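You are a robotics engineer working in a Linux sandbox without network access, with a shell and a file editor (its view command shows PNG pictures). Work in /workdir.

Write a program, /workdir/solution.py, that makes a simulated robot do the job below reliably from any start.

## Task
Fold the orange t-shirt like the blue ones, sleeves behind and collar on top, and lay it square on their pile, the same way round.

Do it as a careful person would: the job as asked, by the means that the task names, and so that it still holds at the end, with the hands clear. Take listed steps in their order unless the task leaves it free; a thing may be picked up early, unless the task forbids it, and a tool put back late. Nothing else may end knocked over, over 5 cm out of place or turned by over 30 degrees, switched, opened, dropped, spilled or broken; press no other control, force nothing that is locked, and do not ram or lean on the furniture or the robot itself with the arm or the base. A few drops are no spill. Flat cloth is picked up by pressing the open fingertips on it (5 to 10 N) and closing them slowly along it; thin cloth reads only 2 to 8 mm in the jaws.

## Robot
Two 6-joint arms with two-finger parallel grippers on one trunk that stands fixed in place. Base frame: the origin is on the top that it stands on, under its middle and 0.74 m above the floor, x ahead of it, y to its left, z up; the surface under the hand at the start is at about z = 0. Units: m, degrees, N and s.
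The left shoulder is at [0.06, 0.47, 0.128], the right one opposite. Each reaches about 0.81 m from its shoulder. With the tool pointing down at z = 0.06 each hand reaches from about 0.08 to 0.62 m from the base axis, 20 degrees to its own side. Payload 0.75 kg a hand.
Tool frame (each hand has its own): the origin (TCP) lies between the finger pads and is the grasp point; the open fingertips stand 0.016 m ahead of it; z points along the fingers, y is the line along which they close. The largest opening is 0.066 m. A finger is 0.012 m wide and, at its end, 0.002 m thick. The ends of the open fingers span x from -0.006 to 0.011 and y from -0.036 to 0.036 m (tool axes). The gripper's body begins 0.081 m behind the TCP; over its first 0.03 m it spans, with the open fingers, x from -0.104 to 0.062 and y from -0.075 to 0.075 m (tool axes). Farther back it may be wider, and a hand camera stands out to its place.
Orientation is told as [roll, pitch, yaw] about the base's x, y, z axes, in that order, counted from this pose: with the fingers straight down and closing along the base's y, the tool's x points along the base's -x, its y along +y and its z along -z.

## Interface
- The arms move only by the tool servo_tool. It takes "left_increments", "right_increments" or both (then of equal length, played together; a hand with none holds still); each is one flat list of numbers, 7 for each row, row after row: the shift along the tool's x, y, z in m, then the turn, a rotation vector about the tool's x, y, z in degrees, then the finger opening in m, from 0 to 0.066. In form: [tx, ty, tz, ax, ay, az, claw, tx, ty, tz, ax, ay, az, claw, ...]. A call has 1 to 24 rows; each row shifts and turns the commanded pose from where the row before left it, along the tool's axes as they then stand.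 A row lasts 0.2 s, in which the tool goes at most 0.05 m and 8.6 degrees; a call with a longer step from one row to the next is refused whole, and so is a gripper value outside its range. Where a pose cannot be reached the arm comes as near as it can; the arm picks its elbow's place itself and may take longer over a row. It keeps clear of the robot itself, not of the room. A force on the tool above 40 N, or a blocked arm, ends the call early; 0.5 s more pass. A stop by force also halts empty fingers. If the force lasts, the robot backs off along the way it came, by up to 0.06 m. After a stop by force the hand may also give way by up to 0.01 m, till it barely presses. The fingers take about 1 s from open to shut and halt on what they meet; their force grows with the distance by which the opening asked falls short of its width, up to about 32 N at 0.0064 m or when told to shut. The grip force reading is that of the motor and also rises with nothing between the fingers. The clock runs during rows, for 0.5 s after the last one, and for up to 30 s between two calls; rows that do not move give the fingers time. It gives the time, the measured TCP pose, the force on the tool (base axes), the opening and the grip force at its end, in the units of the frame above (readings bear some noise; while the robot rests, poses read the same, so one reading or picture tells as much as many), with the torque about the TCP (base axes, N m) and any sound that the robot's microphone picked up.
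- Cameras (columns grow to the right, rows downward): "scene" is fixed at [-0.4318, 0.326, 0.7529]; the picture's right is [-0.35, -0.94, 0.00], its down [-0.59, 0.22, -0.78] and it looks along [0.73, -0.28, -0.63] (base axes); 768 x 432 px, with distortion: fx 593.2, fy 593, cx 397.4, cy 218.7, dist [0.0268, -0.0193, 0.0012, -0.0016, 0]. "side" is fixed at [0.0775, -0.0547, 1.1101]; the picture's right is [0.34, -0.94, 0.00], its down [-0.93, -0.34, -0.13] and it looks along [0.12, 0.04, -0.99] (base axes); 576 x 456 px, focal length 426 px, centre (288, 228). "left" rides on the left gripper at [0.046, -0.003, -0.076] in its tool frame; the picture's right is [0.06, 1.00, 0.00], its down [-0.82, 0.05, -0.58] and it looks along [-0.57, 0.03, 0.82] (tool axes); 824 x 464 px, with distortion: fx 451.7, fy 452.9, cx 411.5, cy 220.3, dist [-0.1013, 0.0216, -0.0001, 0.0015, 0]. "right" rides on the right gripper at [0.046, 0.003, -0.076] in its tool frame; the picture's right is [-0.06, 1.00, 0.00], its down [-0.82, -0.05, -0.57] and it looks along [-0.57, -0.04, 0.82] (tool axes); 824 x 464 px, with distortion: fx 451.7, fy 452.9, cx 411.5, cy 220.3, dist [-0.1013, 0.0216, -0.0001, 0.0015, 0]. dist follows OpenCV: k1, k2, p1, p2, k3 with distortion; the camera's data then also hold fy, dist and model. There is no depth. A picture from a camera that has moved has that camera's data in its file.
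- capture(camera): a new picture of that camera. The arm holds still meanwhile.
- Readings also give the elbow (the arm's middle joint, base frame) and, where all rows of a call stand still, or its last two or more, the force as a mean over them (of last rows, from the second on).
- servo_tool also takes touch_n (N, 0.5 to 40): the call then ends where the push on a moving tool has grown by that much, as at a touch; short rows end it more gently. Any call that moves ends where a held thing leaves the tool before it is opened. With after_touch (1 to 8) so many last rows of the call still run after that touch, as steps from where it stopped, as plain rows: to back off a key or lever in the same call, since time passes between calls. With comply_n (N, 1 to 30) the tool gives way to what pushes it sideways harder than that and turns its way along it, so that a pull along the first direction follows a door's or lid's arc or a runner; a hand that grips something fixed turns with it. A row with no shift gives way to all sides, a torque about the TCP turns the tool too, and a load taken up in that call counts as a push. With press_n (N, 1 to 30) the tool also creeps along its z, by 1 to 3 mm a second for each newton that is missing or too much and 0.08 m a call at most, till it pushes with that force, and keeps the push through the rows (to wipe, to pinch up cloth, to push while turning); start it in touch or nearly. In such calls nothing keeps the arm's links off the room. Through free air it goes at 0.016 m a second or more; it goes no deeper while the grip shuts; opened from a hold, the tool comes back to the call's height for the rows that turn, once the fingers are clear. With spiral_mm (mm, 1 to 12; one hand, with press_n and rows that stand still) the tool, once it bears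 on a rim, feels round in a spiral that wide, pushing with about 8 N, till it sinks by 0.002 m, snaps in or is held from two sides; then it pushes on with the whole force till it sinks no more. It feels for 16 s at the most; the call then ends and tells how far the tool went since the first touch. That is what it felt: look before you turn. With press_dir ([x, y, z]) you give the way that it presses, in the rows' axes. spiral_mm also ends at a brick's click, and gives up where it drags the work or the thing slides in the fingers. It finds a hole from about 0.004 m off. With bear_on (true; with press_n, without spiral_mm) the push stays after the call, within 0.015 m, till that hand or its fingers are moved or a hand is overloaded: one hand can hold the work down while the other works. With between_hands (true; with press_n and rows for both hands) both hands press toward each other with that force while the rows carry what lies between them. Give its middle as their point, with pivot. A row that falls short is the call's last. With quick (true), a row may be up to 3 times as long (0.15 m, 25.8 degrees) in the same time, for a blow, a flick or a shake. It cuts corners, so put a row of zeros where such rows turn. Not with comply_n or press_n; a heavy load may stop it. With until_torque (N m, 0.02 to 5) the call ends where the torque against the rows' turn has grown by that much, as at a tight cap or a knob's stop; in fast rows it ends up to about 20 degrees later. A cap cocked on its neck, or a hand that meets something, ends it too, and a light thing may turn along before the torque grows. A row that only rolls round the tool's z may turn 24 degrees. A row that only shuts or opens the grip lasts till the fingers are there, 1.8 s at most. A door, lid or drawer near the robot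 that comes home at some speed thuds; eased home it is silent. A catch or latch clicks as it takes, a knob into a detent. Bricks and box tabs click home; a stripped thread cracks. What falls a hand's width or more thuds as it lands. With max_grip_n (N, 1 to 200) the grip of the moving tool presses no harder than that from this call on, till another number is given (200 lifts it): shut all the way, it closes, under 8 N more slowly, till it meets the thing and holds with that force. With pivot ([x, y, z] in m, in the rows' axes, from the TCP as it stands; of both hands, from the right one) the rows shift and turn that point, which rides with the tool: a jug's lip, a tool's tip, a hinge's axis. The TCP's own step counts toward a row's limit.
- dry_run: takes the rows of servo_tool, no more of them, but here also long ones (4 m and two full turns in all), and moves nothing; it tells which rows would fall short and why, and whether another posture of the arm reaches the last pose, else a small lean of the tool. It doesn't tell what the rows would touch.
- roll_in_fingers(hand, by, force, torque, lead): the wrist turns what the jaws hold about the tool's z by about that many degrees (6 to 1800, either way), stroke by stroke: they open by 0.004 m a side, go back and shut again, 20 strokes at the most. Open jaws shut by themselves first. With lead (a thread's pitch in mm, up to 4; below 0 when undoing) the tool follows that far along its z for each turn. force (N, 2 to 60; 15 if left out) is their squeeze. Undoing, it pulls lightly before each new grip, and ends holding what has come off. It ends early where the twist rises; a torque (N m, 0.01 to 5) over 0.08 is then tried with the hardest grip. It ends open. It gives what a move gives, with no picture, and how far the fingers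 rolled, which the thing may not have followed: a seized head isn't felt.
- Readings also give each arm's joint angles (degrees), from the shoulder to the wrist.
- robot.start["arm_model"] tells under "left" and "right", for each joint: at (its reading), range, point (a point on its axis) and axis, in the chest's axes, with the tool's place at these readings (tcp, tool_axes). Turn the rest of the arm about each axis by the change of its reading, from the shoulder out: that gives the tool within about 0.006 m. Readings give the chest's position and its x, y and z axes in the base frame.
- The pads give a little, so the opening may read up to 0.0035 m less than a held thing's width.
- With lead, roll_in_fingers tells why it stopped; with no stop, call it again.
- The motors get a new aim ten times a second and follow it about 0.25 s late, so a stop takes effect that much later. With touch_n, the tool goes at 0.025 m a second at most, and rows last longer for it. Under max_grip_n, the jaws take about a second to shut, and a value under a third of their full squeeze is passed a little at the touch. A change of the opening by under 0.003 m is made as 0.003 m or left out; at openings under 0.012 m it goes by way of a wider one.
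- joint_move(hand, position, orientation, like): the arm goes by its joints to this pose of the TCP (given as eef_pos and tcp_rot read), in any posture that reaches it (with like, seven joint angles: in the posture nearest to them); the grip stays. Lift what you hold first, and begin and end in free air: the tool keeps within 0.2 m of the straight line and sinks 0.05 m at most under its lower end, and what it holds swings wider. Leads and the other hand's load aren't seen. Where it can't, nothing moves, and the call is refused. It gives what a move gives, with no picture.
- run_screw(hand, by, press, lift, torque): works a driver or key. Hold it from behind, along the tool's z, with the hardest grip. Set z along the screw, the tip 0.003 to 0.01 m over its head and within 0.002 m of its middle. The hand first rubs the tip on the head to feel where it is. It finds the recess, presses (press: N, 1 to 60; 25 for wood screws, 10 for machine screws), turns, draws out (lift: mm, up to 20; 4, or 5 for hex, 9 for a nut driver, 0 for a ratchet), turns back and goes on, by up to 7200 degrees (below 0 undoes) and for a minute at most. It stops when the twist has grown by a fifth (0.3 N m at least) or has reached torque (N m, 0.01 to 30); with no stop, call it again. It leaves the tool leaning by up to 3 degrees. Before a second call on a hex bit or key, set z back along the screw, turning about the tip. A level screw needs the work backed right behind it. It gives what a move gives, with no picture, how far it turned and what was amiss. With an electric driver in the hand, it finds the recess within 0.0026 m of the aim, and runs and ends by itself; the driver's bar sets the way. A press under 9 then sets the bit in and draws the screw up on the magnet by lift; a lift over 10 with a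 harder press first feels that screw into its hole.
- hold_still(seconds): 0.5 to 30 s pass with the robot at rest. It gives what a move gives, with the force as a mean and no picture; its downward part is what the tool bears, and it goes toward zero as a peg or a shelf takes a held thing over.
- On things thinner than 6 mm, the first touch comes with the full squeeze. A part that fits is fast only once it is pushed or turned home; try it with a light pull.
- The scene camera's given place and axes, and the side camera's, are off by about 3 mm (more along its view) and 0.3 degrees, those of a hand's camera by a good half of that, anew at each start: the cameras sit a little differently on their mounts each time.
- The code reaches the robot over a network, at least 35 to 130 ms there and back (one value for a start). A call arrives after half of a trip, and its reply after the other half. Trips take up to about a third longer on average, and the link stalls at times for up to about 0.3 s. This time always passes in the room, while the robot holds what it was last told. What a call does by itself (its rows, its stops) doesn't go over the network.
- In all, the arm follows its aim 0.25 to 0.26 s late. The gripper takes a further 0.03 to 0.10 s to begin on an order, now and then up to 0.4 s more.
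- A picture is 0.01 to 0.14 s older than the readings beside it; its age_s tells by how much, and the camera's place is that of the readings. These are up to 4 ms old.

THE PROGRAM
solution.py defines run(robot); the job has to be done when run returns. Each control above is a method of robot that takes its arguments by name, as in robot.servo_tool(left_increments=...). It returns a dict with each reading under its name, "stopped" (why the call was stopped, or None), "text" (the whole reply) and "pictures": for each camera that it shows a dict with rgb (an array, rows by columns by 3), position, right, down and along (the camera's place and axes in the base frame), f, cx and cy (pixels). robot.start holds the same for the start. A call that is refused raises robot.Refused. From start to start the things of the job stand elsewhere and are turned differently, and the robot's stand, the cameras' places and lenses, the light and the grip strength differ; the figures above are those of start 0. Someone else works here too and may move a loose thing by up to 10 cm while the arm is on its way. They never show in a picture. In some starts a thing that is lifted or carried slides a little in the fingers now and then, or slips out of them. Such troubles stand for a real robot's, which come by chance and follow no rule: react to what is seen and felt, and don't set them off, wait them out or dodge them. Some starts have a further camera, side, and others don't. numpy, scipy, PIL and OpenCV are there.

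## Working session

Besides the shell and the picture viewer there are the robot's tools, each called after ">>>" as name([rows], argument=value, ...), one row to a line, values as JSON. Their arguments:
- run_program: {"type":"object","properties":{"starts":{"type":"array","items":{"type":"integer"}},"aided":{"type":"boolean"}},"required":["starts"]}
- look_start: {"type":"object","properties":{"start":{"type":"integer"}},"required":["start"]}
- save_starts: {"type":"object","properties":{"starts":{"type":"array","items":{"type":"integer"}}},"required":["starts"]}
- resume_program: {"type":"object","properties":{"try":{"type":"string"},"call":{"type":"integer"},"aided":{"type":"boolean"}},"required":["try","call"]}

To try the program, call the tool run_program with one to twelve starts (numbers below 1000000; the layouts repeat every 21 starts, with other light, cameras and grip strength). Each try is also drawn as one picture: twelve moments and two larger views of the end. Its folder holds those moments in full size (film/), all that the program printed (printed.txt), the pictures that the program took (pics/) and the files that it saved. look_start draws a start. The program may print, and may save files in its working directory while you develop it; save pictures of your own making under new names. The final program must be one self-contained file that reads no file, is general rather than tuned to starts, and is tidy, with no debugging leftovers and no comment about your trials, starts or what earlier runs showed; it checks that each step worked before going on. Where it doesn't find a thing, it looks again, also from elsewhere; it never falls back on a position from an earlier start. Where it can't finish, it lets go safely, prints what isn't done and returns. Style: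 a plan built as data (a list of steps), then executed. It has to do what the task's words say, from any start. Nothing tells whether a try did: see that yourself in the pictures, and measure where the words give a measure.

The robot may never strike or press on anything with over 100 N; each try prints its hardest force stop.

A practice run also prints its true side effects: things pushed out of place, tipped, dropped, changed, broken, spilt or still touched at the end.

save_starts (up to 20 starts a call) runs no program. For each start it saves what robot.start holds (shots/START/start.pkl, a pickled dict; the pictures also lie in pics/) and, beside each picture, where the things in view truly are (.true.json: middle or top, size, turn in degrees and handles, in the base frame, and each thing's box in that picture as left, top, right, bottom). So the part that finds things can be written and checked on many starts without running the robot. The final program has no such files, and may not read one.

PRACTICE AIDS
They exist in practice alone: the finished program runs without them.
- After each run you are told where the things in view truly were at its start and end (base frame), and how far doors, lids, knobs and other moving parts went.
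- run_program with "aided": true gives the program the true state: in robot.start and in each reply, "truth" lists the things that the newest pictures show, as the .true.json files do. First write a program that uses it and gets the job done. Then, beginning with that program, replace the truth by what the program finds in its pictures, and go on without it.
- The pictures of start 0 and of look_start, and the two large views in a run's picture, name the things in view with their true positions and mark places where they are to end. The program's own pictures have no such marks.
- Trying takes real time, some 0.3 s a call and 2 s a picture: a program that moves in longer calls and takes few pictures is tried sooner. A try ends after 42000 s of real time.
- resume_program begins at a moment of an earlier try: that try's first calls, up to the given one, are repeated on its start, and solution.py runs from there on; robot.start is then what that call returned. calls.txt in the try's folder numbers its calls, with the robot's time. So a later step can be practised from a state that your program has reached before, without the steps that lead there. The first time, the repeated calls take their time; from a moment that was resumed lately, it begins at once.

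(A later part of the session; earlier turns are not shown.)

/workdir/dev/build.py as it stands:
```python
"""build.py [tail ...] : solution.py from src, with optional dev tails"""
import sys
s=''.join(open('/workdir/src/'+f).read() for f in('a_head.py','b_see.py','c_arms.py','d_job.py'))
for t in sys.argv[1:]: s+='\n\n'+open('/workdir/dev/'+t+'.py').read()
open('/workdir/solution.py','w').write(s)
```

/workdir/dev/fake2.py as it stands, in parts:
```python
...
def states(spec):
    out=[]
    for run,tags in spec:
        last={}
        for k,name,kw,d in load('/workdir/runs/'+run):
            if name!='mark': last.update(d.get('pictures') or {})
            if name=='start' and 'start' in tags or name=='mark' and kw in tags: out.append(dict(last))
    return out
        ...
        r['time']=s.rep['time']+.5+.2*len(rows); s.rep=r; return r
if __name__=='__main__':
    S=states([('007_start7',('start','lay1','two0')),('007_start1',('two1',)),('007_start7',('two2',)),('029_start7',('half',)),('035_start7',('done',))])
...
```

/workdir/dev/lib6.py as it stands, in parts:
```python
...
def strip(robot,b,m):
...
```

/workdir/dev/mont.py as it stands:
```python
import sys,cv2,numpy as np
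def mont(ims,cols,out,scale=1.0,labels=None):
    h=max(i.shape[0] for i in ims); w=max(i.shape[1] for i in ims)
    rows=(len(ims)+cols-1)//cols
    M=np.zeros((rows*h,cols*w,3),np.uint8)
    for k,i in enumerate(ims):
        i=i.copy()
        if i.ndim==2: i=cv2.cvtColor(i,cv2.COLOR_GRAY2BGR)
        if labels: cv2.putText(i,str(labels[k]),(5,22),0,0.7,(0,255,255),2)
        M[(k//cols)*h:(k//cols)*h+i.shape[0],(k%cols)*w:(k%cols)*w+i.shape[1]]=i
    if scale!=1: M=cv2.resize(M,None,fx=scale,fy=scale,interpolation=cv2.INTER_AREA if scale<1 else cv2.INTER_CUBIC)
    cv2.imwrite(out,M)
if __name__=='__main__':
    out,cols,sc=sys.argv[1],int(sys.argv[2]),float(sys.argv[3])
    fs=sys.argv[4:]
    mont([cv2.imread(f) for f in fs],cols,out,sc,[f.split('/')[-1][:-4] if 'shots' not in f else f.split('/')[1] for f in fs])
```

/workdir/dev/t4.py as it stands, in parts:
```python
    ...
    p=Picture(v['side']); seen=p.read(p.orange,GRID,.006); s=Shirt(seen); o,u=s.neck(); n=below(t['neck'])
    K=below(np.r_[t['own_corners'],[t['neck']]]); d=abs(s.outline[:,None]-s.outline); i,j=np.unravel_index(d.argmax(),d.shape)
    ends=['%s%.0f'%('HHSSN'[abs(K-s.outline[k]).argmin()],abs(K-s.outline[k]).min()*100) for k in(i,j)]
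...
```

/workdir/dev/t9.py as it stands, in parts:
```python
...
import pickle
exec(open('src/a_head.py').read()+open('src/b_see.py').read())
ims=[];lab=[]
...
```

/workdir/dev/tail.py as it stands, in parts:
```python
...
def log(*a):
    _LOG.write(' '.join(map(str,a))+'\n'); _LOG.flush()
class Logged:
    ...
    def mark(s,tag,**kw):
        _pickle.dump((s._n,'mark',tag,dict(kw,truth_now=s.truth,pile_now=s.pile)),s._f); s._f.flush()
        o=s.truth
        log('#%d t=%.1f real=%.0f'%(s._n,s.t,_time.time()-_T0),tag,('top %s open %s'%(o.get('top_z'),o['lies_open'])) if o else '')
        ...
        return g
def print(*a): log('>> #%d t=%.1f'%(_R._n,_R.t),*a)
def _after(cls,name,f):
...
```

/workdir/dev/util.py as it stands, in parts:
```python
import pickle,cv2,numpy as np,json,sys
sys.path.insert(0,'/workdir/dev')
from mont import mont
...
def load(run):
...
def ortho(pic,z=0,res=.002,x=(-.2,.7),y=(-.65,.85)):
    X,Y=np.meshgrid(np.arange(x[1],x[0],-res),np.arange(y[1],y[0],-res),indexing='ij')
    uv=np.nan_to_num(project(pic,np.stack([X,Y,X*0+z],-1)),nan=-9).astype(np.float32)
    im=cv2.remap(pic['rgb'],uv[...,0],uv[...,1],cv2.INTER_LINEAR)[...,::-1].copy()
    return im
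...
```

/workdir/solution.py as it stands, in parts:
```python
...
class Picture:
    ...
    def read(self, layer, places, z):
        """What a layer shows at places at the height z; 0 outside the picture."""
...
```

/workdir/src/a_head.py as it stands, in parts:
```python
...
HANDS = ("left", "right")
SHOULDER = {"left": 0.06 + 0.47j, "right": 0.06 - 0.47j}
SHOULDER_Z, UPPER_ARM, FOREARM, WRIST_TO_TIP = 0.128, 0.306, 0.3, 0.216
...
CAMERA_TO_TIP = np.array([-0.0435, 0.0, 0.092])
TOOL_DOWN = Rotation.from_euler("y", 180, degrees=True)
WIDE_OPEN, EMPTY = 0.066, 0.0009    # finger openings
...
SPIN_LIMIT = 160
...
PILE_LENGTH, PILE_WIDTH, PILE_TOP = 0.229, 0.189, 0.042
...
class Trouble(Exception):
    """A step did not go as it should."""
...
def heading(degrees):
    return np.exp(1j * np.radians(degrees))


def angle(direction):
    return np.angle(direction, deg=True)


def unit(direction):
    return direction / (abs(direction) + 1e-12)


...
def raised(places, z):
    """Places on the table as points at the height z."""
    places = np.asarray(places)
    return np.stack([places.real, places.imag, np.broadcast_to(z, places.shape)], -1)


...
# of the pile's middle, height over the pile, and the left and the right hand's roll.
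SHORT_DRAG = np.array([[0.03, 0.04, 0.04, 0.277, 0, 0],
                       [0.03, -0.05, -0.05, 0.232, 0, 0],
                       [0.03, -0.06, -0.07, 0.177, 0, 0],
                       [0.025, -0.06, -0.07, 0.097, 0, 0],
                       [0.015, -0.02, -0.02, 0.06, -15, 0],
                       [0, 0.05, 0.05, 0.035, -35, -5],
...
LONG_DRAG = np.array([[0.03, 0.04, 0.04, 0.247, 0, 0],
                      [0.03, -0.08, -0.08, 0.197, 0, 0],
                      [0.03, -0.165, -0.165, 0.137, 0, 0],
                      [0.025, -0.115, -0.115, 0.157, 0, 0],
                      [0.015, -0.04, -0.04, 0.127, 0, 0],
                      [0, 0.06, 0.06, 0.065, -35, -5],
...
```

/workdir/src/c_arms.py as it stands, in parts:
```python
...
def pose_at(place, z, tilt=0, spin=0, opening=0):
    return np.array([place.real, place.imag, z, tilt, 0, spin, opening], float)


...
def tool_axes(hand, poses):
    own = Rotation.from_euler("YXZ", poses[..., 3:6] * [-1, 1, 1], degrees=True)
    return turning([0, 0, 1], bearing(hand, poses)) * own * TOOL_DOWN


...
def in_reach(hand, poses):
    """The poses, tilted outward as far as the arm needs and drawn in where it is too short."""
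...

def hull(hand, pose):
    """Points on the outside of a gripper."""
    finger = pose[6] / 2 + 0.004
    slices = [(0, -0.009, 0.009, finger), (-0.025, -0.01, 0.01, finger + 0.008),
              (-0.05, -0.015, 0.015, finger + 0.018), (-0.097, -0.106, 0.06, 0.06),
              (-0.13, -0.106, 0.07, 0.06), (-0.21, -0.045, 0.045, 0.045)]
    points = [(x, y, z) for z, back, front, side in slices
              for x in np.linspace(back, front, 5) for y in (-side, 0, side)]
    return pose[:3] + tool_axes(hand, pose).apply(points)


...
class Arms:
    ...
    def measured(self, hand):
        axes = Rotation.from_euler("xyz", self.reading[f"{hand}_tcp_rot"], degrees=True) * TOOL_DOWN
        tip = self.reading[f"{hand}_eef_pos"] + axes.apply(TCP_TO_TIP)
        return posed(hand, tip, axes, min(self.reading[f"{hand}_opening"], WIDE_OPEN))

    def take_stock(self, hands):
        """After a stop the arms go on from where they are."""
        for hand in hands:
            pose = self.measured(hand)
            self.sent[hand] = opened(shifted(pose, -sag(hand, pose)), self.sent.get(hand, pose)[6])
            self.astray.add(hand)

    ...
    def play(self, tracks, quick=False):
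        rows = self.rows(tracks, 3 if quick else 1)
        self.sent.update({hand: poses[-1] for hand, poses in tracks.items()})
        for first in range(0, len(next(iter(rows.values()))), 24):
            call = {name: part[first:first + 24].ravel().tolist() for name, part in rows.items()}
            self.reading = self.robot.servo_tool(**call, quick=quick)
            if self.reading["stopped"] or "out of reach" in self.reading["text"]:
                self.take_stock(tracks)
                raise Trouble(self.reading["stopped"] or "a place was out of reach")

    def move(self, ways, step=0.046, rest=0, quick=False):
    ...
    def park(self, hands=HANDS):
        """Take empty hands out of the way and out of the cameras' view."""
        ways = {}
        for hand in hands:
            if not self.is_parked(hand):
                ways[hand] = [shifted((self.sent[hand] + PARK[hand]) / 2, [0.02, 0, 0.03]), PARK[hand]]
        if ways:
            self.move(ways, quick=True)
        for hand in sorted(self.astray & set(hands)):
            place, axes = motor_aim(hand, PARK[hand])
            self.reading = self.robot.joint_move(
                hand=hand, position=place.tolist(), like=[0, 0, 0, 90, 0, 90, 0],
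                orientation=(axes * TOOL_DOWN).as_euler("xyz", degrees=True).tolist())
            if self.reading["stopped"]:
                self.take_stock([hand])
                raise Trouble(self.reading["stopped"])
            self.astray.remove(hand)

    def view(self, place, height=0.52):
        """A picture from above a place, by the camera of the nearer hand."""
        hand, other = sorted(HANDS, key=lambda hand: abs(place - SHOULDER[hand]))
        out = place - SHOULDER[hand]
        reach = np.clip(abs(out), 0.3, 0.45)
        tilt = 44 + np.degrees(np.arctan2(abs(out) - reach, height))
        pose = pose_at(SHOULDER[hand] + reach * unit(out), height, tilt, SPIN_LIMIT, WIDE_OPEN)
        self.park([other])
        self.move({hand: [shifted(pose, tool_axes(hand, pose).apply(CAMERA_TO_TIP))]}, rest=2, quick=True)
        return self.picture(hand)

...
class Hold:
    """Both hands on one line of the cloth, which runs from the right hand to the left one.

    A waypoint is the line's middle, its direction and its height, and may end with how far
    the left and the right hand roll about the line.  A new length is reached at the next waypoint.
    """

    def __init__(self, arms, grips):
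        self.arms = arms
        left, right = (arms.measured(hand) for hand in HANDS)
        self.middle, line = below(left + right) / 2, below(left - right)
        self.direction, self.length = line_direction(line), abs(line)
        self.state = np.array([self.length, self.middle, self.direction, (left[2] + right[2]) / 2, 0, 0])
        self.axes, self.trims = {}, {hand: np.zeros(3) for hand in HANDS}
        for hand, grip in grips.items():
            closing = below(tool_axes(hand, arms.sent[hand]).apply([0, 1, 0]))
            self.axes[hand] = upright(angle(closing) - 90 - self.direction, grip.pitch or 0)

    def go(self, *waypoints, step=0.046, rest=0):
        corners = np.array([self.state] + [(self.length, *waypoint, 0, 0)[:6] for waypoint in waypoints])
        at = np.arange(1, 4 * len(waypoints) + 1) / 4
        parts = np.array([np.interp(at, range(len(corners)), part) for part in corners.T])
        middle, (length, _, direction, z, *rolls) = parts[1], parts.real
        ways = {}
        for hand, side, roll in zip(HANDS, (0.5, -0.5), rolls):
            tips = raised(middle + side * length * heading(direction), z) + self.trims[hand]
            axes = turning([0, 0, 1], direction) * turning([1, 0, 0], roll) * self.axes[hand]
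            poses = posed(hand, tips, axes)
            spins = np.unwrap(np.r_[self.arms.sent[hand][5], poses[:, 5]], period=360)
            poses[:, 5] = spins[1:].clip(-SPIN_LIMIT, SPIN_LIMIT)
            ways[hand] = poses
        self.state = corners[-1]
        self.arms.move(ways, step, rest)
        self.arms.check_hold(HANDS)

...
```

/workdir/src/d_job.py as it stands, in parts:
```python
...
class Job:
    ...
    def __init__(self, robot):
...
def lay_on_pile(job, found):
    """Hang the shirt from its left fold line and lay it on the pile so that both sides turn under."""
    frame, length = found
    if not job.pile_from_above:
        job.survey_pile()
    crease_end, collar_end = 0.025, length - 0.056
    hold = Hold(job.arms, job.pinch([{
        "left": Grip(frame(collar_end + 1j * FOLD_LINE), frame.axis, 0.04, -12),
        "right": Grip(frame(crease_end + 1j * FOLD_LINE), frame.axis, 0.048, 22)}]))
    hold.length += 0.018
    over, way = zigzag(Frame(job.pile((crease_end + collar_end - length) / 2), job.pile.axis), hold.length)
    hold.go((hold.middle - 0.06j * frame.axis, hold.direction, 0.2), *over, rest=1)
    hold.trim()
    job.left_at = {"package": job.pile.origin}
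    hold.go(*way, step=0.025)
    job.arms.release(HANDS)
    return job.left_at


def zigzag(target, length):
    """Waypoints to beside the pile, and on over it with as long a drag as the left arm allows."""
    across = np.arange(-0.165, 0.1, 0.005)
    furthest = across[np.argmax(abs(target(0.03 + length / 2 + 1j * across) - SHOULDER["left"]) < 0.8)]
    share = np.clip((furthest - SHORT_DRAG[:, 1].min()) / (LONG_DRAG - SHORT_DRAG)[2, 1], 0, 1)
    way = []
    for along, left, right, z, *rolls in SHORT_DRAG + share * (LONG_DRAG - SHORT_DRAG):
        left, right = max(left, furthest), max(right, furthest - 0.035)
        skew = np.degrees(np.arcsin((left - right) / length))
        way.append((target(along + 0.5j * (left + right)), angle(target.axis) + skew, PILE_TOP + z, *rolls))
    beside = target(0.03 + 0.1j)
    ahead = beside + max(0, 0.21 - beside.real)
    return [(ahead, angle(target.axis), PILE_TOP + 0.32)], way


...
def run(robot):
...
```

View /workdir/view/a.png

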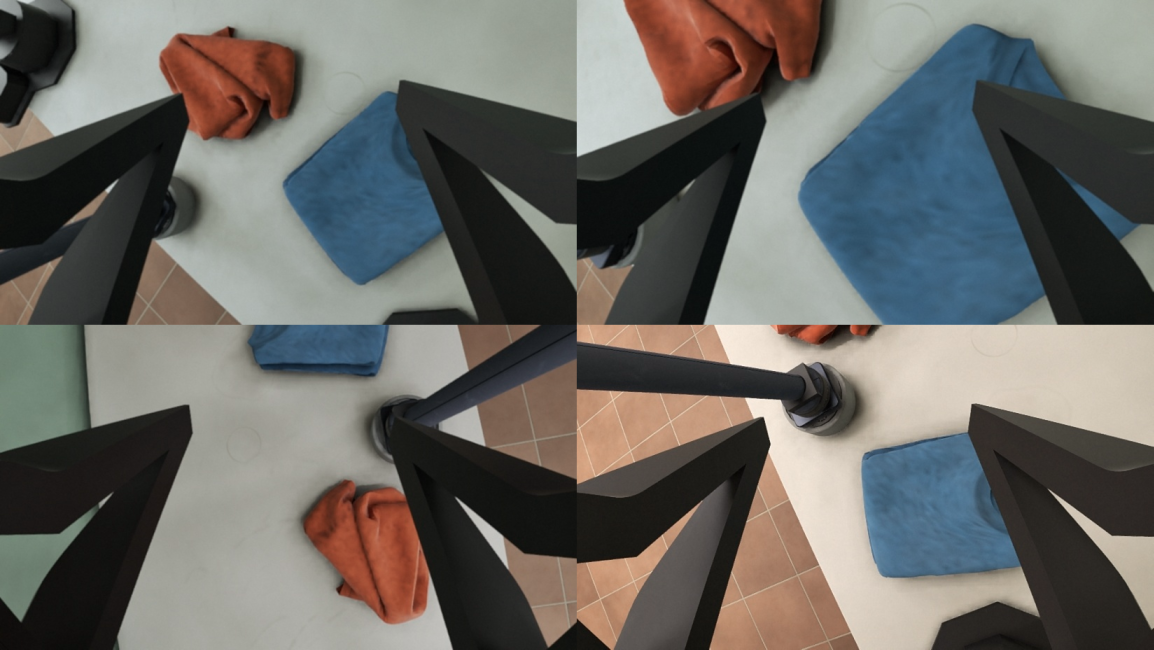

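```bash
cd /workdir; cp -r src src_036; python3 - <<'E'
import re
def sub(f,a,b,n=1):
    s=open('src/'+f).read(); assert s.count(a)>=1,(f,a); open('src/'+f,'w').write(s.replace(a,b) if n==0 else s.replace(a,b,n))
sub('c_arms.py','''        tilt = 44 + np.degrees(np.arctan2(abs(out) - reach, height))
        pose = pose_at(SHOULDER[hand] + reach * unit(out), height, tilt, SPIN_LIMIT, WIDE_OPEN)
''','''        tilt = np.degrees(np.arctan2(abs(out) - reach, height))
        pose = np.r_[raised(SHOULDER[hand] + reach * unit(out), height), CAMERA_DOWN + [tilt, 0, 0], WIDE_OPEN]
''')
sub('a_head.py','''TOOL_DOWN = ''','''CAMERA_DOWN = np.array([36, -11, 160])    # the tilt, lean and spin at which a hand's camera looks down
TOOL_DOWN = ''')
sub('c_arms.py','''            if self.reading["stopped"] or "out of reach" in self.reading["text"]:
                self.take_stock(tracks)
                raise Trouble(self.reading["stopped"] or "a place was out of reach")
''','''            if self.reading["stopped"]:
                self.take_stock(tracks)
                raise Trouble(self.reading["stopped"])
            fell_short |= "out of reach" in self.reading["text"]
        if fell_short:
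            self.astray.update(tracks)
            if any(np.linalg.norm((self.measured(hand) - self.sent[hand])[:3]) > 0.03 for hand in tracks):
                self.take_stock(tracks)
                raise Trouble("a place was out of reach")
''')
sub('c_arms.py','''        self.sent.update({hand: poses[-1] for hand, poses in tracks.items()})
''','''        self.sent.update({hand: poses[-1] for hand, poses in tracks.items()})
        fell_short = False
''')
sub('c_arms.py','''def hull(hand, pose):
    """Points on the outside of a gripper."""
    finger = pose[6] / 2 + 0.004
    slices = [(0, -0.009, 0.009, finger), (-0.025, -0.01, 0.01, finger + 0.008),
              (-0.05, -0.015, 0.015, finger + 0.018), (-0.097, -0.106, 0.06, 0.06),
              (-0.13, -0.106, 0.07, 0.06), (-0.21, -0.045, 0.045, 0.045)]
    points = [(x, y, z) for z, back, front, side in slices
''','''def hull(hand, pose, fingers=True):
    """Points on the outside of a gripper."""
    slices = [(-0.097, -0.106, 0.06, 0.06), (-0.13, -0.106, 0.07, 0.06), (-0.21, -0.045, 0.045, 0.045)]
    if fingers:
        half = pose[6] / 2 + 0.004
        slices += [(0, -0.009, 0.009, half), (-0.025, -0.01, 0.01, half + 0.008), (-0.05, -0.015, 0.015, half + 0.018)]
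    points = [(x, y, z) for z, back, front, side in slices
''')
sub('c_arms.py','''            poses[:, 5] = spins[1:].clip(-SPIN_LIMIT, SPIN_LIMIT)
            ways[hand] = poses
''','''            poses[:, 5] = spins[1:].clip(-SPIN_LIMIT, SPIN_LIMIT)
            poses[:, 2] += [max(0, self.floor - hull(hand, pose, fingers=False)[:, 2].min())
                            for pose in in_reach(hand, poses)]
            ways[hand] = poses
''')
sub('c_arms.py','''    def __init__(self, arms, grips):
        self.arms = arms
''','''    def __init__(self, arms, grips, floor=0.015):
        self.arms, self.floor = arms, floor
''')
sub('c_arms.py','''A new length is reached at the next waypoint.
''','''A new length is reached at the next waypoint.
    The hands' bodies stay above the floor.
''')
sub('d_job.py','''0.048, 22)}]))
''','''0.048, 22)}]), floor=PILE_TOP + 0.02)
''')
sub('d_job.py','''    for along, left, right, z, *rolls in SHORT_DRAG + share * (LONG_DRAG - SHORT_DRAG):
        left, right = max(left, furthest), max(right, furthest - 0.035)
        skew = np.degrees(np.arcsin((left - right) / length))
        way.append((target(along + 0.5j * (left + right)), angle(target.axis) + skew, PILE_TOP + z, *rolls))
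''','''    for along, left, right, z, left_roll, right_roll in SHORT_DRAG + share * (LONG_DRAG - SHORT_DRAG):
        left, right = max(left, furthest), max(right, furthest - 0.035)
        middle = target(along + 0.5j * (left + right))
        direction = angle(target.axis) + np.degrees(np.arcsin((left - right) / length))
        half = length / 2 * heading(direction)
        left_roll *= np.clip((0.74 - abs(middle + half - SHOULDER["left"])) / 0.14, 0, 1)
        right_roll += 25 * np.clip((0.145 - abs(middle - half - TRUNK)) / 0.03, 0, 1)
        way.append((middle, direction, PILE_TOP + z, left_roll, right_roll))
''')
sub('a_head.py','''SHOULDER = {''','''TRUNK = 0j
SHOULDER = {''')
s=open('src/a_head.py').read()
s=s.replace('[[0.03, 0.04','[[0.018, 0.04').replace(' [0.03, -0.',' [0.018, -0.').replace('[0.025, -0.','[0.015, -0.').replace('[0.015, -0.02,','[0.009, -0.02,').replace('[0.015, -0.04,','[0.009, -0.04,')
open('src/a_head.py','w').write(s)
sub('d_job.py','target(0.03 + length','target(0.018 + length'); sub('d_job.py','target(0.03 + 0.1j)','target(0.018 + 0.1j)')
s=open('dev/tail.py').read()
s=s.replace("def print(*a): log('>> #%d t=%.1f'%(_R._n,_R.t),*a)","def print(*a): log('>> #%d t=%.1f'%(_R._n,_R.t),*a); _pickle.dump((_R._n,'mark','print',{'text':' '.join(map(str,a))}),_R._f); _R._f.flush()")
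open('dev/tail.py','w').write(s)
E
tail -18 src/a_head.py
python3 dev/build.py; python3 - <<'E'
import sys; sys.path.insert(0,'/workdir')
from solution import *
for lean in (-11,11):
  for h,y in (('left',.03),('right',-.04)):
    p=np.r_[raised(SHOULDER[h]+.4,.4),36,lean,160,0]
    print(lean,h,tool_axes(h,p).apply([-.57,y,.82]).round(2))
E
```

```text
FOLD_LINE = 0.095    # from the shirt's middle line out to the side folds

# The hands' way over the pile: towards the collar, the left and the right hand to the left
# of the pile's middle, height over the pile, and the left and the right hand's roll.
SHORT_DRAG = np.array([[0.018, 0.04, 0.04, 0.277, 0, 0],
                       [0.018, -0.05, -0.05, 0.232, 0, 0],
                       [0.018, -0.06, -0.07, 0.177, 0, 0],
                       [0.015, -0.06, -0.07, 0.097, 0, 0],
                       [0.009, -0.02, -0.02, 0.06, -15, 0],
                       [0, 0.05, 0.05, 0.035, -35, -5],
                       [0, 0.085, 0.098, 0.02, -45, -10]])
LONG_DRAG = np.array([[0.018, 0.04, 0.04, 0.247, 0, 0],
                      [0.018, -0.08, -0.08, 0.197, 0, 0],
                      [0.018, -0.165, -0.165, 0.137, 0, 0],
                      [0.015, -0.115, -0.115, 0.157, 0, 0],
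                      [0.009, -0.04, -0.04, 0.127, 0, 0],
                      [0, 0.06, 0.06, 0.065, -35, -5],
                      [0, 0.085, 0.098, 0.02, -45, -10]])
-11 left [ 0.05  0.01 -1.  ]
-11 right [ 0.08  0.07 -0.99]
11 left [ 0.01  0.32 -0.95]
11 right [ 0.02  0.38 -0.92]
```

```bash
cd /workdir; echo 'MOST_STEPS = 12' > dev/short.py; python3 dev/build.py tail short; python3 dev/fake2.py | grep -v '!!' | tail -22
```

```text
#72 t=74.1 real=2 hang 
    hold #73 t=77.4 left [0.131 0.192 0.017] [-13.  21.  33.] err [-0.  0. -0.] F [0, 0, 0] op 0.003 30
    hold #73 t=77.4 right [ 0.332 -0.009  0.017] [39. -9. 79.] err [-0.  0.  0.] F [0, 0, 0] op 0.003 30
#74 t=77.4 real=2 hang 
#79 t=81.9 real=2 look 
    pile (0.218-0.157j) 29.3 True 
>> #79 t=81.9 lay it on the pile with the sleeves behind
    shift 0j agree 0.99
    shift 0j agree 0.98
#86 t=87.2 real=2 grips 
    press #86 t=87.2 left [ 0.291  0.263 -0.002] [ -1. -12.  88.] err [ 0.  0. -0.] F [0, 0, 12.0] op 0.04 30
    press #86 t=87.2 right [ 0.187  0.157 -0.002] [ 19. -12. -31.] err [-0.  0.  0.] F [0, 0, 12.0] op 0.048 30
    hold #89 t=92.1 left [ 0.282 -0.028  0.362] [ 37. -12.  95.] err [-0.  0.  0.] F [0, 0, 0] op 0.003 30
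    hold #89 t=92.1 right [ 0.138 -0.109  0.362] [ 15. -16. -46.] err [0. 0. 0.] F [0, 0, 0] op 0.003 30
#90 t=92.1 real=2 hang 
    hold #92 t=98.9 left [ 0.235 -0.05   0.062] [46. -8. 94.] err [-0.  0.  0.] F [0, 0, 0] op 0.003 30
    hold #92 t=98.9 right [ 0.085 -0.119  0.062] [  2. -24. -59.] err [-0.  0. -0.] F [0, 0, 0] op 0.003 30
#93 t=98.9 real=2 hang 
#98 t=103.2 real=3 look 
    pile (0.218-0.157j) 29.3 True 
>> #98 t=103.2 The shirt lies folded on the pile.
```

>>> run_program(starts=[21,22,23,24,25,26,27,28,29,30,31,32], aided=true)

```text
start 21: the program ran to its end; ended at 337 s after 240 calls; force stops 0; side effects: none; picture: runs/037_start21/film.png
truly, at the start (base frame, m): orange t-shirt middle [0.158, 0.187, 0.028], its own corners (two of the hem, then the upper outer ends) [[0.125, 0.147, 0.002], [0.131, 0.208, 0.002], [0.089, 0.219, 0.01], [0.189, 0.125, 0.001]], the middle of its top edge [0.211, 0.22, 0.016], 20% lying open; folded blue t-shirt middle [0.259, -0.218, 0.031], turned -107.0 degrees; shallow washing basket middle [0.48, 0.65, 0.03], turned -90.0 degrees; folded blue t-shirt middle [0.258, -0.214, 0.01], turned -109.0 degrees
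truly, at the end (base frame, m): orange t-shirt middle [0.371, 0.193, 0.008], its own corners (two of the hem, then the upper outer ends) [[0.184, 0.096, 0.004], [0.214, 0.361, 0.012], [0.489, 0.341, 0.002], [0.448, -0.035, 0.013]], the middle of its top edge [0.363, 0.201, 0.007], 64% lying open; shallow washing basket middle [0.48, 0.65, 0.03], turned -90.0 degrees; folded blue t-shirt middle [0.264, -0.225, 0.031], turned -96.0 degrees; folded blue t-shirt middle [0.262, -0.227, 0.01], turned -98.0 degrees

start 22: the program ran to its end; ended at 367 s after 233 calls; force stops 0; side effects: none; picture: runs/037_start22/film.png
truly, at the start (base frame, m): orange t-shirt middle [0.12, 0.149, 0.028], its own corners (two of the hem, then the upper outer ends) [[0.072, 0.13, 0.002], [0.106, 0.181, 0.002], [0.073, 0.21, 0.01], [0.118, 0.08, 0.001]], the middle of its top edge [0.182, 0.154, 0.016], 20% lying open; shallow washing basket middle [0.43, 0.6, 0.03], turned -90.0 degrees; folded blue t-shirt middle [0.073, -0.228, 0.031], turned -75.0 degrees
truly, at the end (base frame, m): orange t-shirt middle [0.359, 0.154, 0.011], its own corners (two of the hem, then the upper outer ends) [[0.5, 0.349, 0.009], [0.362, 0.241, 0.022], [0.49, 0.003, 0.032], [0.159, 0.259, 0.005]], the middle of its top edge [0.255, 0.02, 0.002], 60% lying open; shallow washing basket middle [0.43, 0.6, 0.03], turned -90.0 degrees

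start 23: the program ran to its end; ended at 316 s after 211 calls; force stops 0; side effects: none; picture: runs/037_start23/film.png
truly, at the start (base frame, m): orange t-shirt middle [0.147, 0.06, 0.028], its own corners (two of the hem, then the upper outer ends) [[0.117, 0.018, 0.002], [0.117, 0.08, 0.002], [0.075, 0.087, 0.01], [0.182, 0.001, 0.001]], the middle of its top edge [0.196, 0.098, 0.015], 20% lying open; shallow washing basket middle [0.43, 0.6, 0.03], turned -90.0 degrees; folded blue t-shirt middle [0.207, -0.188, 0.031], turned -96.0 degrees; folded blue t-shirt middle [0.206, -0.19, 0.01], turned -99.0 degrees
truly, at the end (base frame, m): orange t-shirt middle [0.34, 0.16, 0.014], its own corners (two of the hem, then the upper outer ends) [[0.178, 0.029, 0.002], [0.228, 0.278, 0.002], [0.489, 0.342, 0.016], [0.484, 0.005, 0.001]], the middle of its top edge [0.318, 0.167, 0.011], 53% lying open; shallow washing basket middle [0.43, 0.6, 0.03], turned -90.0 degrees

start 24: the program ran to its end; ended at 328 s after 222 calls; force stops 0; side effects: none; picture: runs/037_start24/film.png
truly, at the start (base frame, m): orange t-shirt middle [0.219, 0.025, 0.028], its own corners (two of the hem, then the upper outer ends) [[0.181, -0.01, 0.002], [0.194, 0.05, 0.002], [0.154, 0.066, 0.01], [0.242, -0.04, 0.001]], the middle of its top edge [0.275, 0.052, 0.016], 20% lying open; shallow washing basket middle [0.48, 0.55, 0.03], turned -90.0 degrees; folded blue t-shirt middle [0.233, -0.251, 0.031], turned -104.0 degrees; folded blue t-shirt middle [0.231, -0.249, 0.01], turned -107.0 degrees
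truly, at the end (base frame, m): orange t-shirt middle [0.412, 0.068, 0.018], its own corners (two of the hem, then the upper outer ends) [[0.343, 0.198, 0.002], [0.404, 0.211, 0.003], [0.346, -0.022, 0.014], [0.38, 0.159, 0.031]], the middle of its top edge [0.501, -0.029, 0.009], 32% lying open; shallow washing basket middle [0.48, 0.55, 0.03], turned -90.0 degrees; folded blue t-shirt middle [0.233, -0.251, 0.031], turned -104.0 degrees; folded blue t-shirt middle [0.231, -0.249, 0.01], turned -107.0 degrees

start 25: the program ran to its end; ended at 315 s after 209 calls; force stops 0; side effects: none; picture: runs/037_start25/film.png
truly, at the start (base frame, m): orange t-shirt middle [0.069, 0.162, 0.028], its own corners (two of the hem, then the upper outer ends) [[0.037, 0.122, 0.002], [0.041, 0.184, 0.002], [-0.001, 0.193, 0.01], [0.102, 0.102, 0.001]], the middle of its top edge [0.121, 0.197, 0.015], 20% lying open; shallow washing basket middle [0.43, 0.65, 0.03], turned -90.0 degrees; folded blue t-shirt middle [0.099, -0.216, 0.031], turned -107.0 degrees; folded blue t-shirt middle [0.097, -0.212, 0.01], turned -109.0 degrees
truly, at the end (base frame, m): orange t-shirt middle [0.299, 0.14, 0.011], its own corners (two of the hem, then the upper outer ends) [[0.168, 0.16, 0.004], [0.405, 0.1, 0.002], [0.527, 0.133, 0.01], [0.138, 0.131, 0.001]], the middle of its top edge [0.317, 0.009, 0.002], 51% lying open; shallow washing basket middle [0.43, 0.65, 0.03], turned -90.0 degrees

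start 26: the program ran to its end; ended at 335 s after 223 calls; force stops 0; side effects: none; picture: runs/037_start26/film.png
truly, at the start (base frame, m): orange t-shirt middle [0.237, 0.173, 0.028], its own corners (two of the hem, then the upper outer ends) [[0.193, 0.146, 0.002], [0.218, 0.202, 0.002], [0.182, 0.226, 0.01], [0.246, 0.104, 0.001]], the middle of its top edge [0.298, 0.187, 0.016], 20% lying open; folded blue t-shirt middle [0.24, -0.265, 0.031], turned -90.0 degrees; folded blue t-shirt middle [0.239, -0.263, 0.01], turned -92.0 degrees
truly, at the end (base frame, m): orange t-shirt middle [0.458, -0.006, 0.022], its own corners (two of the hem, then the upper outer ends) [[0.33, -0.001, 0.005], [0.527, -0.008, 0.002], [0.482, -0.02, 0.046], [0.416, 0.091, 0.001]], the middle of its top edge [0.481, 0.044, 0.035], 27% lying open; shallow washing basket middle [0.48, 0.65, 0.03], turned -90.0 degrees; folded blue t-shirt middle [0.24, -0.265, 0.031], turned -90.0 degrees; folded blue t-shirt middle [0.239, -0.263, 0.01], turned -92.0 degrees

start 27: the program ran to its end; ended at 360 s after 238 calls; force stops 0; side effects: none; picture: runs/037_start27/film.png
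truly, at the start (base frame, m): orange t-shirt middle [0.232, 0.161, 0.028], its own corners (two of the hem, then the upper outer ends) [[0.19, 0.131, 0.002], [0.21, 0.189, 0.002], [0.171, 0.209, 0.01], [0.247, 0.094, 0.001]], the middle of its top edge [0.291, 0.182, 0.016], 20% lying open; folded blue t-shirt middle [0.156, -0.177, 0.031], turned -97.0 degrees; folded blue t-shirt middle [0.154, -0.179, 0.01], turned -99.0 degrees; shallow washing basket middle [0.48, 0.6, 0.03], turned -90.0 degrees
truly, at the end (base frame, m): orange t-shirt middle [0.348, 0.164, 0.005], its own corners (two of the hem, then the upper outer ends) [[0.13, 0.287, 0.002], [0.148, -0.001, 0.002], [0.424, -0.038, 0.002], [0.397, 0.294, 0.008]], the middle of its top edge [0.535, 0.182, 0.002], 86% lying open; shallow washing basket middle [0.48, 0.6, 0.03], turned -90.0 degrees

start 28: the program ran to its end; ended at 275 s after 178 calls; force stops 0; side effects: none; picture: runs/037_start28/film.png
truly, at the start (base frame, m): orange t-shirt middle [0.158, 0.177, 0.028], its own corners (two of the hem, then the upper outer ends) [[0.121, 0.141, 0.002], [0.133, 0.201, 0.002], [0.092, 0.215, 0.01], [0.183, 0.112, 0.001]], the middle of its top edge [0.214, 0.205, 0.015], 20% lying open; shallow washing basket middle [0.48, 0.65, 0.03], turned -90.0 degrees; folded blue t-shirt middle [0.24, -0.138, 0.031], turned -64.0 degrees; folded blue t-shirt middle [0.237, -0.138, 0.01], turned -66.0 degrees
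truly, at the end (base frame, m): orange t-shirt middle [0.383, 0.081, 0.021], its own corners (two of the hem, then the upper outer ends) [[0.358, 0.113, 0.026], [0.246, 0.223, 0.002], [0.339, 0.113, 0.011], [0.485, -0.031, 0.03]], the middle of its top edge [0.424, 0.118, 0.033], 33% lying open; shallow washing basket middle [0.48, 0.65, 0.03], turned -90.0 degrees

start 29: the program ran to its end; ended at 315 s after 224 calls; force stops 0; side effects: none; picture: runs/037_start29/film.png
truly, at the start (base frame, m): orange t-shirt middle [0.148, 0.184, 0.028], its own corners (two of the hem, then the upper outer ends) [[0.115, 0.145, 0.002], [0.121, 0.206, 0.002], [0.079, 0.217, 0.01], [0.178, 0.121, 0.001]], the middle of its top edge [0.201, 0.217, 0.016], 20% lying open; folded blue t-shirt middle [0.199, -0.216, 0.031], turned -62.0 degrees; folded blue t-shirt middle [0.196, -0.217, 0.01], turned -65.0 degrees; shallow washing basket middle [0.48, 0.65, 0.03], turned -90.0 degrees
truly, at the end (base frame, m): orange t-shirt middle [0.384, 0.086, 0.018], its own corners (two of the hem, then the upper outer ends) [[0.467, -0.091, 0.019], [0.35, 0.089, 0.041], [0.34, 0.119, 0.009], [0.409, 0.177, 0.01]], the middle of its top edge [0.224, 0.127, 0.002], 32% lying open; shallow washing basket middle [0.48, 0.65, 0.03], turned -90.0 degrees; folded blue t-shirt middle [0.199, -0.216, 0.031], turned -62.0 degrees

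start 30: the program ran to its end; ended at 345 s after 226 calls; force stops 0; side effects: none; picture: runs/037_start30/film.png
truly, at the start (base frame, m): orange t-shirt middle [0.23, 0.156, 0.028], its own corners (two of the hem, then the upper outer ends) [[0.181, 0.14, 0.002], [0.218, 0.189, 0.002], [0.187, 0.22, 0.01], [0.224, 0.088, 0.001]], the middle of its top edge [0.292, 0.158, 0.016], 20% lying open; folded blue t-shirt middle [0.192, -0.201, 0.031], turned -108.0 degrees; folded blue t-shirt middle [0.19, -0.196, 0.01], turned -111.0 degrees; shallow washing basket middle [0.48, 0.65, 0.03], turned -90.0 degrees
truly, at the end (base frame, m): orange t-shirt middle [0.405, 0.072, 0.017], its own corners (two of the hem, then the upper outer ends) [[0.493, 0.012, 0.013], [0.435, 0.058, 0.054], [0.304, 0.141, 0.001], [0.398, 0.184, 0.001]], the middle of its top edge [0.327, 0.154, 0.002], 33% lying open; shallow washing basket middle [0.48, 0.65, 0.03], turned -90.0 degrees; folded blue t-shirt middle [0.192, -0.201, 0.031], turned -108.0 degrees

start 31: the program ran to its end; ended at 299 s after 199 calls; force stops 0; side effects: none; picture: runs/037_start31/film.png
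truly, at the start (base frame, m): orange t-shirt middle [0.168, 0.084, 0.028], its own corners (two of the hem, then the upper outer ends) [[0.119, 0.069, 0.002], [0.156, 0.118, 0.002], [0.126, 0.149, 0.01], [0.161, 0.016, 0.001]], the middle of its top edge [0.23, 0.085, 0.016], 20% lying open; folded blue t-shirt middle [0.252, -0.206, 0.031], turned -89.0 degrees; folded blue t-shirt middle [0.251, -0.203, 0.01], turned -92.0 degrees; shallow washing basket middle [0.48, 0.6, 0.03], turned -90.0 degrees
truly, at the end (base frame, m): orange t-shirt middle [0.36, 0.075, 0.026], its own corners (two of the hem, then the upper outer ends) [[0.392, 0.003, 0.017], [0.396, -0.047, 0.002], [0.279, 0.057, 0.001], [0.374, 0.131, 0.043]], the middle of its top edge [0.363, 0.182, 0.002], 26% lying open; shallow washing basket middle [0.48, 0.6, 0.03], turned -90.0 degrees; folded blue t-shirt middle [0.252, -0.206, 0.031], turned -89.0 degrees; folded blue t-shirt middle [0.251, -0.203, 0.01], turned -92.0 degrees

start 32: the program ran to its end; ended at 219 s after 164 calls; force stops 0; side effects: none; picture: runs/037_start32/film.png
truly, at the start (base frame, m): orange t-shirt middle [0.162, 0.073, 0.028], its own corners (two of the hem, then the upper outer ends) [[0.139, 0.027, 0.002], [0.13, 0.087, 0.002], [0.087, 0.087, 0.01], [0.207, 0.02, 0.001]], the middle of its top edge [0.205, 0.118, 0.015], 20% lying open; folded blue t-shirt middle [0.254, -0.226, 0.031], turned -115.0 degrees; folded blue t-shirt middle [0.252, -0.218, 0.01], turned -118.0 degrees
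truly, at the end (base frame, m): orange t-shirt middle [0.325, 0.121, 0.018], its own corners (two of the hem, then the upper outer ends) [[0.433, 0.053, 0.002], [0.471, -0.039, 0.005], [0.292, 0.124, 0.001], [0.315, 0.258, 0.001]], the middle of its top edge [0.189, 0.177, 0.002], 38% lying open; shallow washing basket middle [0.48, 0.55, 0.03], turned -90.0 degrees; folded blue t-shirt middle [0.254, -0.226, 0.031], turned -115.0 degrees; folded blue t-shirt middle [0.252, -0.218, 0.01], turned -118.0 degrees
```

```bash
cd /workdir; for s in 21 22 23 24 25 26 27 28 29 30 31 32; do echo "== $s"; grep -E '^>>|!!|REFUSED| look ' runs/037_start$s/log.txt | sed -E 's/^#[0-9]+ t=[0-9.]+ real=[0-9]+ look top [0-9.]+ open/   o=/; s/^>> #[0-9]+ t=[0-9.]+//' | cut -c1-150 | tr '\n' ';' ; echo; done; grep ' look ' runs/037_start22/log.txt | tail -1
```

```text
== 21
   o= 0.2; draw the shirt out;   o= 0.22; draw the shirt out;   o= 0.36; open it by its ends;   o= 0.47; lay its chest open;   o= 0.47; spread it face up;   o= 0.81; fold the hem behind;   o= 0.58; spread it face up;   o= 0.93; fold the hem behind;   o= 0.57; lay it on the pile with the sleeves behind;   o= 0.33; draw the shirt out;  !! #187 dry_run: left hand would fall short: row 14 (row 14: the arm would meet the robot's body; short by 0.032 m and 0.0 degrees; another posture ;   o= 0.31; draw the shirt out;   o= 0.32; open it by its ends;   o= 0.64; Not done: the shirt does not lie neatly folded on the pile.;
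== 22
   o= 0.2; draw the shirt out;   o= 0.19; draw the shirt out;   o= 0.35; draw the shirt out;   o= 0.35; draw the shirt out;   o= 0.32; draw the shirt out;   o= 0.37; open it by its ends;   o= 0.51; lay its chest open;  !! #117 dry_run: left hand would fall short: row 12 (row 12: the arm would meet the other arm; short by 0.02 m and 1.0 degrees; another posture of t;   o= 0.5; spread it face up;   o= 0.75; open it by its ends;   o= 0.39; draw the shirt out;   o= 0.32; draw the shirt out;   o= 0.35; open it by its ends;   o= 0.6; Not done: the shirt does not lie neatly folded on the pile.;
== 23
   o= 0.2; draw the shirt out;   o= 0.2; draw the shirt out;   o= 0.32; lay its chest open;   o= 0.44; draw the shirt out;   o= 0.3; draw the shirt out;   o= 0.29; draw the shirt out;   o= 0.29; draw the shirt out;   o= 0.39; draw the shirt out;   o= 0.27; draw the shirt out;   o= 0.36; draw the shirt out;   o= 0.41; open it by its ends;   o= 0.46; open it by its ends;   o= 0.53; Not done: the shirt does not lie neatly folded on the pile.;
== 24
   o= 0.2; draw the shirt out;   o= 0.22; draw the shirt out;   o= 0.32; open it by its ends;   o= 0.7; open it by its ends;   o= 0.4; lay its chest open;   o= 0.31; draw the shirt out;   o= 0.34; lay its chest open;   o= 0.38; draw the shirt out;   o= 0.33; draw the shirt out;   o= 0.32; open it by its ends;   o= 0.49; draw the shirt out;   o= 0.36; draw the shirt out;   o= 0.32; Not done: the shirt does not lie neatly folded on the pile.;
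== 25
   o= 0.2; draw the shirt out;   o= 0.23; lay its chest open;   the place to pinch is out of reach;   o= 0.23; lay its chest open;   the place to pinch is out of reach;   o= 0.23; draw the shirt out;   o= 0.32; draw the shirt out;   o= 0.27; draw the shirt out;   o= 0.34; draw the shirt out;   o= 0.33; open it by its ends;   o= 0.61; open it by its ends;   o= 0.37; draw the shirt out;   o= 0.38; open it by its ends;   o= 0.59; lay its chest open;   o= 0.51; Not done: the shirt does not lie neatly folded on the pile.;
== 26
   o= 0.2; draw the shirt out;   o= 0.23; draw the shirt out;   o= 0.36; open it by its ends;   o= 0.53; lay its chest open;   o= 0.51; spread it face up;   o= 0.81; fold the hem behind;   o= 0.55; spread it face up;   o= 0.88; fold the hem behind;   o= 0.54; lay it on the pile with the sleeves behind;   o= 0.33; draw the shirt out;  !! #179 servo_tool: left hand out of reach, approached as far as the arm can: row 1 (row 1: joint 2 at its end (1 is at the shoulder); short by 0.00;  !! #180 servo_tool: left hand out of reach, approached as far as the arm can: row 1 (row 1: joint 2 at its end (1 is at the shoulder); short by 0.00;  !! #181 servo_tool: left hand out of reach, approached as far as the arm can: row 1 (row 1: joint 2 at its end (1 is at the shoulder); short by 0.00;  !! #182 servo_tool: left hand out of reach, approached as far as the arm can: row 3 (row 3: the arm would meet the robot's body; short by 0.006 m an;   a place was out of reach;  !! #183 servo_tool: the left forearm leant on something, up to 5 N;  !! #184 servo_tool: the left forearm leant on something, up to 5 N;   o= 0.33; draw the shirt out;  !! #189 dry_run: left hand would fall short: row 15 (row 15: the arm would meet the robot's body; short by 0.037 m and 0.0 degrees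; another posture ;  !! #190 dry_run: left hand would fall short: row 12, 13, 14 (row 12: the arm would meet the robot's body; short by 0.011 m and 1.0 degrees; no clear;   o= 0.21; draw the shirt out;   o= 0.27; Not done: the shirt does not lie neatly folded on the pile.;
== 27
   o= 0.2; draw the shirt out;   o= 0.23; draw the shirt out;   o= 0.34; draw the shirt out;   o= 0.32; open it by its ends;   o= 0.48; lay its chest open;  !! #84 servo_tool: left hand out of reach, approached as far as the arm can: row 1 (row 1: the arm is stretched; short by 0.007 m and 0.0 degrees);  !! #85 servo_tool: left hand out of reach, approached as far as the arm can: row 1 (row 1: the arm is stretched; short by 0.007 m and 0.0 degrees);  !! #86 servo_tool: left hand out of reach, approached as far as the arm can: row 1 (row 1: the arm is stretched; short by 0.007 m and 0.0 degrees);   o= 0.48; draw the shirt out;   the left hand holds no cloth;   o= 0.48; draw the shirt out;   o= 0.37; open it by its ends;   o= 0.46; draw the shirt out;   o= 0.39; open it by its ends;   o= 0.48; lay its chest open;   o= 0.48; spread it face up;   o= 0.86; Not done: the shirt does not lie neatly folded on the pile.;
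== 28
   o= 0.2; draw the shirt out;   o= 0.21; draw the shirt out;   o= 0.34; open it by its ends;   o= 0.51; lay its chest open;   o= 0.44; draw the shirt out;   o= 0.3; draw the shirt out;   o= 0.36; draw the shirt out;   o= 0.33; draw the shirt out;   o= 0.33; lay its chest open;   the place to pinch is out of reach;   o= 0.33; lay its chest open;   the place to pinch is out of reach;   o= 0.33; draw the shirt out;   o= 0.31; draw the shirt out;   o= 0.33; Not done: the shirt does not lie neatly folded on the pile.;
== 29
   o= 0.2; draw the shirt out;   o= 0.2; draw the shirt out;   o= 0.33; open it by its ends;   o= 0.48; lay its chest open;   the right hand holds no cloth;   o= 0.48; lay its chest open;   the place to pinch is out of reach;   o= 0.48; draw the shirt out;   o= 0.36; open it by its ends;   o= 0.49; lay its chest open;   the right hand holds no cloth;   o= 0.5; lay its chest open;   o= 0.42; spread it face up;   o= 0.73; open it by its ends;   o= 0.41; draw the shirt out;   o= 0.32; Not done: the shirt does not lie neatly folded on the pile.;
== 30
   o= 0.2; draw the shirt out;   o= 0.24; draw the shirt out;   o= 0.35; open it by its ends;   o= 0.53; lay its chest open;   o= 0.45; draw the shirt out;   o= 0.37; open it by its ends;   o= 0.56; lay its chest open;   o= 0.48; draw the shirt out;   o= 0.3; draw the shirt out;   o= 0.33; open it by its ends;   o= 0.51; draw the shirt out;   o= 0.33; draw the shirt out;   o= 0.33; Not done: the shirt does not lie neatly folded on the pile.;
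== 31
   o= 0.2; draw the shirt out;   o= 0.23; draw the shirt out;   o= 0.35; open it by its ends;   o= 0.37; draw the shirt out;   the left hand holds no cloth;   o= 0.36; draw the shirt out;   o= 0.37; open it by its ends;   o= 0.51; draw the shirt out;   o= 0.3; draw the shirt out;   o= 0.29; draw the shirt out;   o= 0.31; draw the shirt out;   o= 0.31; draw the shirt out;   o= 0.37; draw the shirt out;   o= 0.26; Not done: the shirt does not lie neatly folded on the pile.;
== 32
   o= 0.2; draw the shirt out;   o= 0.22; draw the shirt out;   o= 0.36; open it by its ends;   o= 0.38; draw the shirt out;   o= 0.35; open it by its ends;   o= 0.46; lay its chest open;   the place to pinch is out of reach;   o= 0.46; lay its chest open;   the place to pinch is out of reach;   o= 0.46; draw the shirt out;   o= 0.37; open it by its ends;   o= 0.5; lay its chest open;   the place to pinch is out of reach;   o= 0.5; lay its chest open;   the place to pinch is out of reach;   o= 0.5; draw the shirt out;   o= 0.38; Not done: the shirt does not lie neatly folded on the pile.;
#233 t=367.0 real=3184 look top 0.056 open 0.6
```

```bash
cd /workdir; cat > dev/story.py <<'E'
"""story.py out.png cols size run... : every look (from above, truth marks, grips) labelled with the step taken"""
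import sys,glob; sys.path.insert(0,'/workdir/dev')
from util import *
XR,YR=(-.03,.63),(-.18,.48)
SHORT={'draw':'draw','open':'ends','lay its':'chest','spread':'spread','fold':'H','lay it on':'Z','The':'DONE','Not':'notdone'}
def story(run,S=240,hang=False):
    res=(XR[1]-XR[0])/S; px=lambda p:(int(round((YR[1]-p[1])/res)),int(round((XR[1]-p[0])/res)))
    out=[]; last={}; top=None
    for n,name,kw,d in load(run):
        if name!='mark': last.update(d.get('pictures') or {}); continue
        if kw=='look':
            if 'side' in last: im=cv2.resize(ortho(last['side'],.004,res/2,XR,YR),(S,S),interpolation=cv2.INTER_AREA)
            else: im=cv2.resize(ortho(last['scene'],.004,res/2,XR,YR),(S,S),interpolation=cv2.INTER_AREA)
            t=d.get('truth_now')
            if t:
                for p,c in zip(t['own_corners']+[t['neck']],[(255,0,0),(255,0,0),(0,200,0),(0,200,0),(255,0,255)]): cv2.circle(im,px(p),3,c,-1)
            top=['%s #%d'%(run.split('start')[-1],n),im]; out.append(top)
        elif kw=='print' and top:
            t=d['text']; top[0]+=' '+next((v for k,v in SHORT.items() if t.startswith(k)),'!'+t.strip()[:22])
        elif kw=='grips' and top:
            for h,g in d['grips'].items(): cv2.putText(top[1],h[0].upper(),tuple(np.add(px((g[0].real,g[0].imag)),(-4,4)).tolist()),0,.4,(0,255,255),1)
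        elif kw=='hang' and hang:
            out.append(['hang #%d'%n,cv2.resize(last['scene']['rgb'][:,130:562,::-1],(S,S),interpolation=cv2.INTER_AREA)])
    for l,im in out: cv2.putText(im,l,(3,13),0,.42,(0,0,0),3); cv2.putText(im,l,(3,13),0,.42,(255,255,255),1)
    return [x[1] for x in out]
if __name__=='__main__':
    cols,S=int(sys.argv[2]),int(sys.argv[3]); ims=[]
    for r in sys.argv[4:]:
        a=story('/workdir/runs/'+r.rstrip('h'),S,r.endswith('h')); ims+=a+[a[0]*0]*(-len(a)%cols)
    mont(ims,cols,sys.argv[1])
E
python3 dev/story.py view/a.png 7 250 037_start21 037_start22 037_start23
```

```text
(no output)
```

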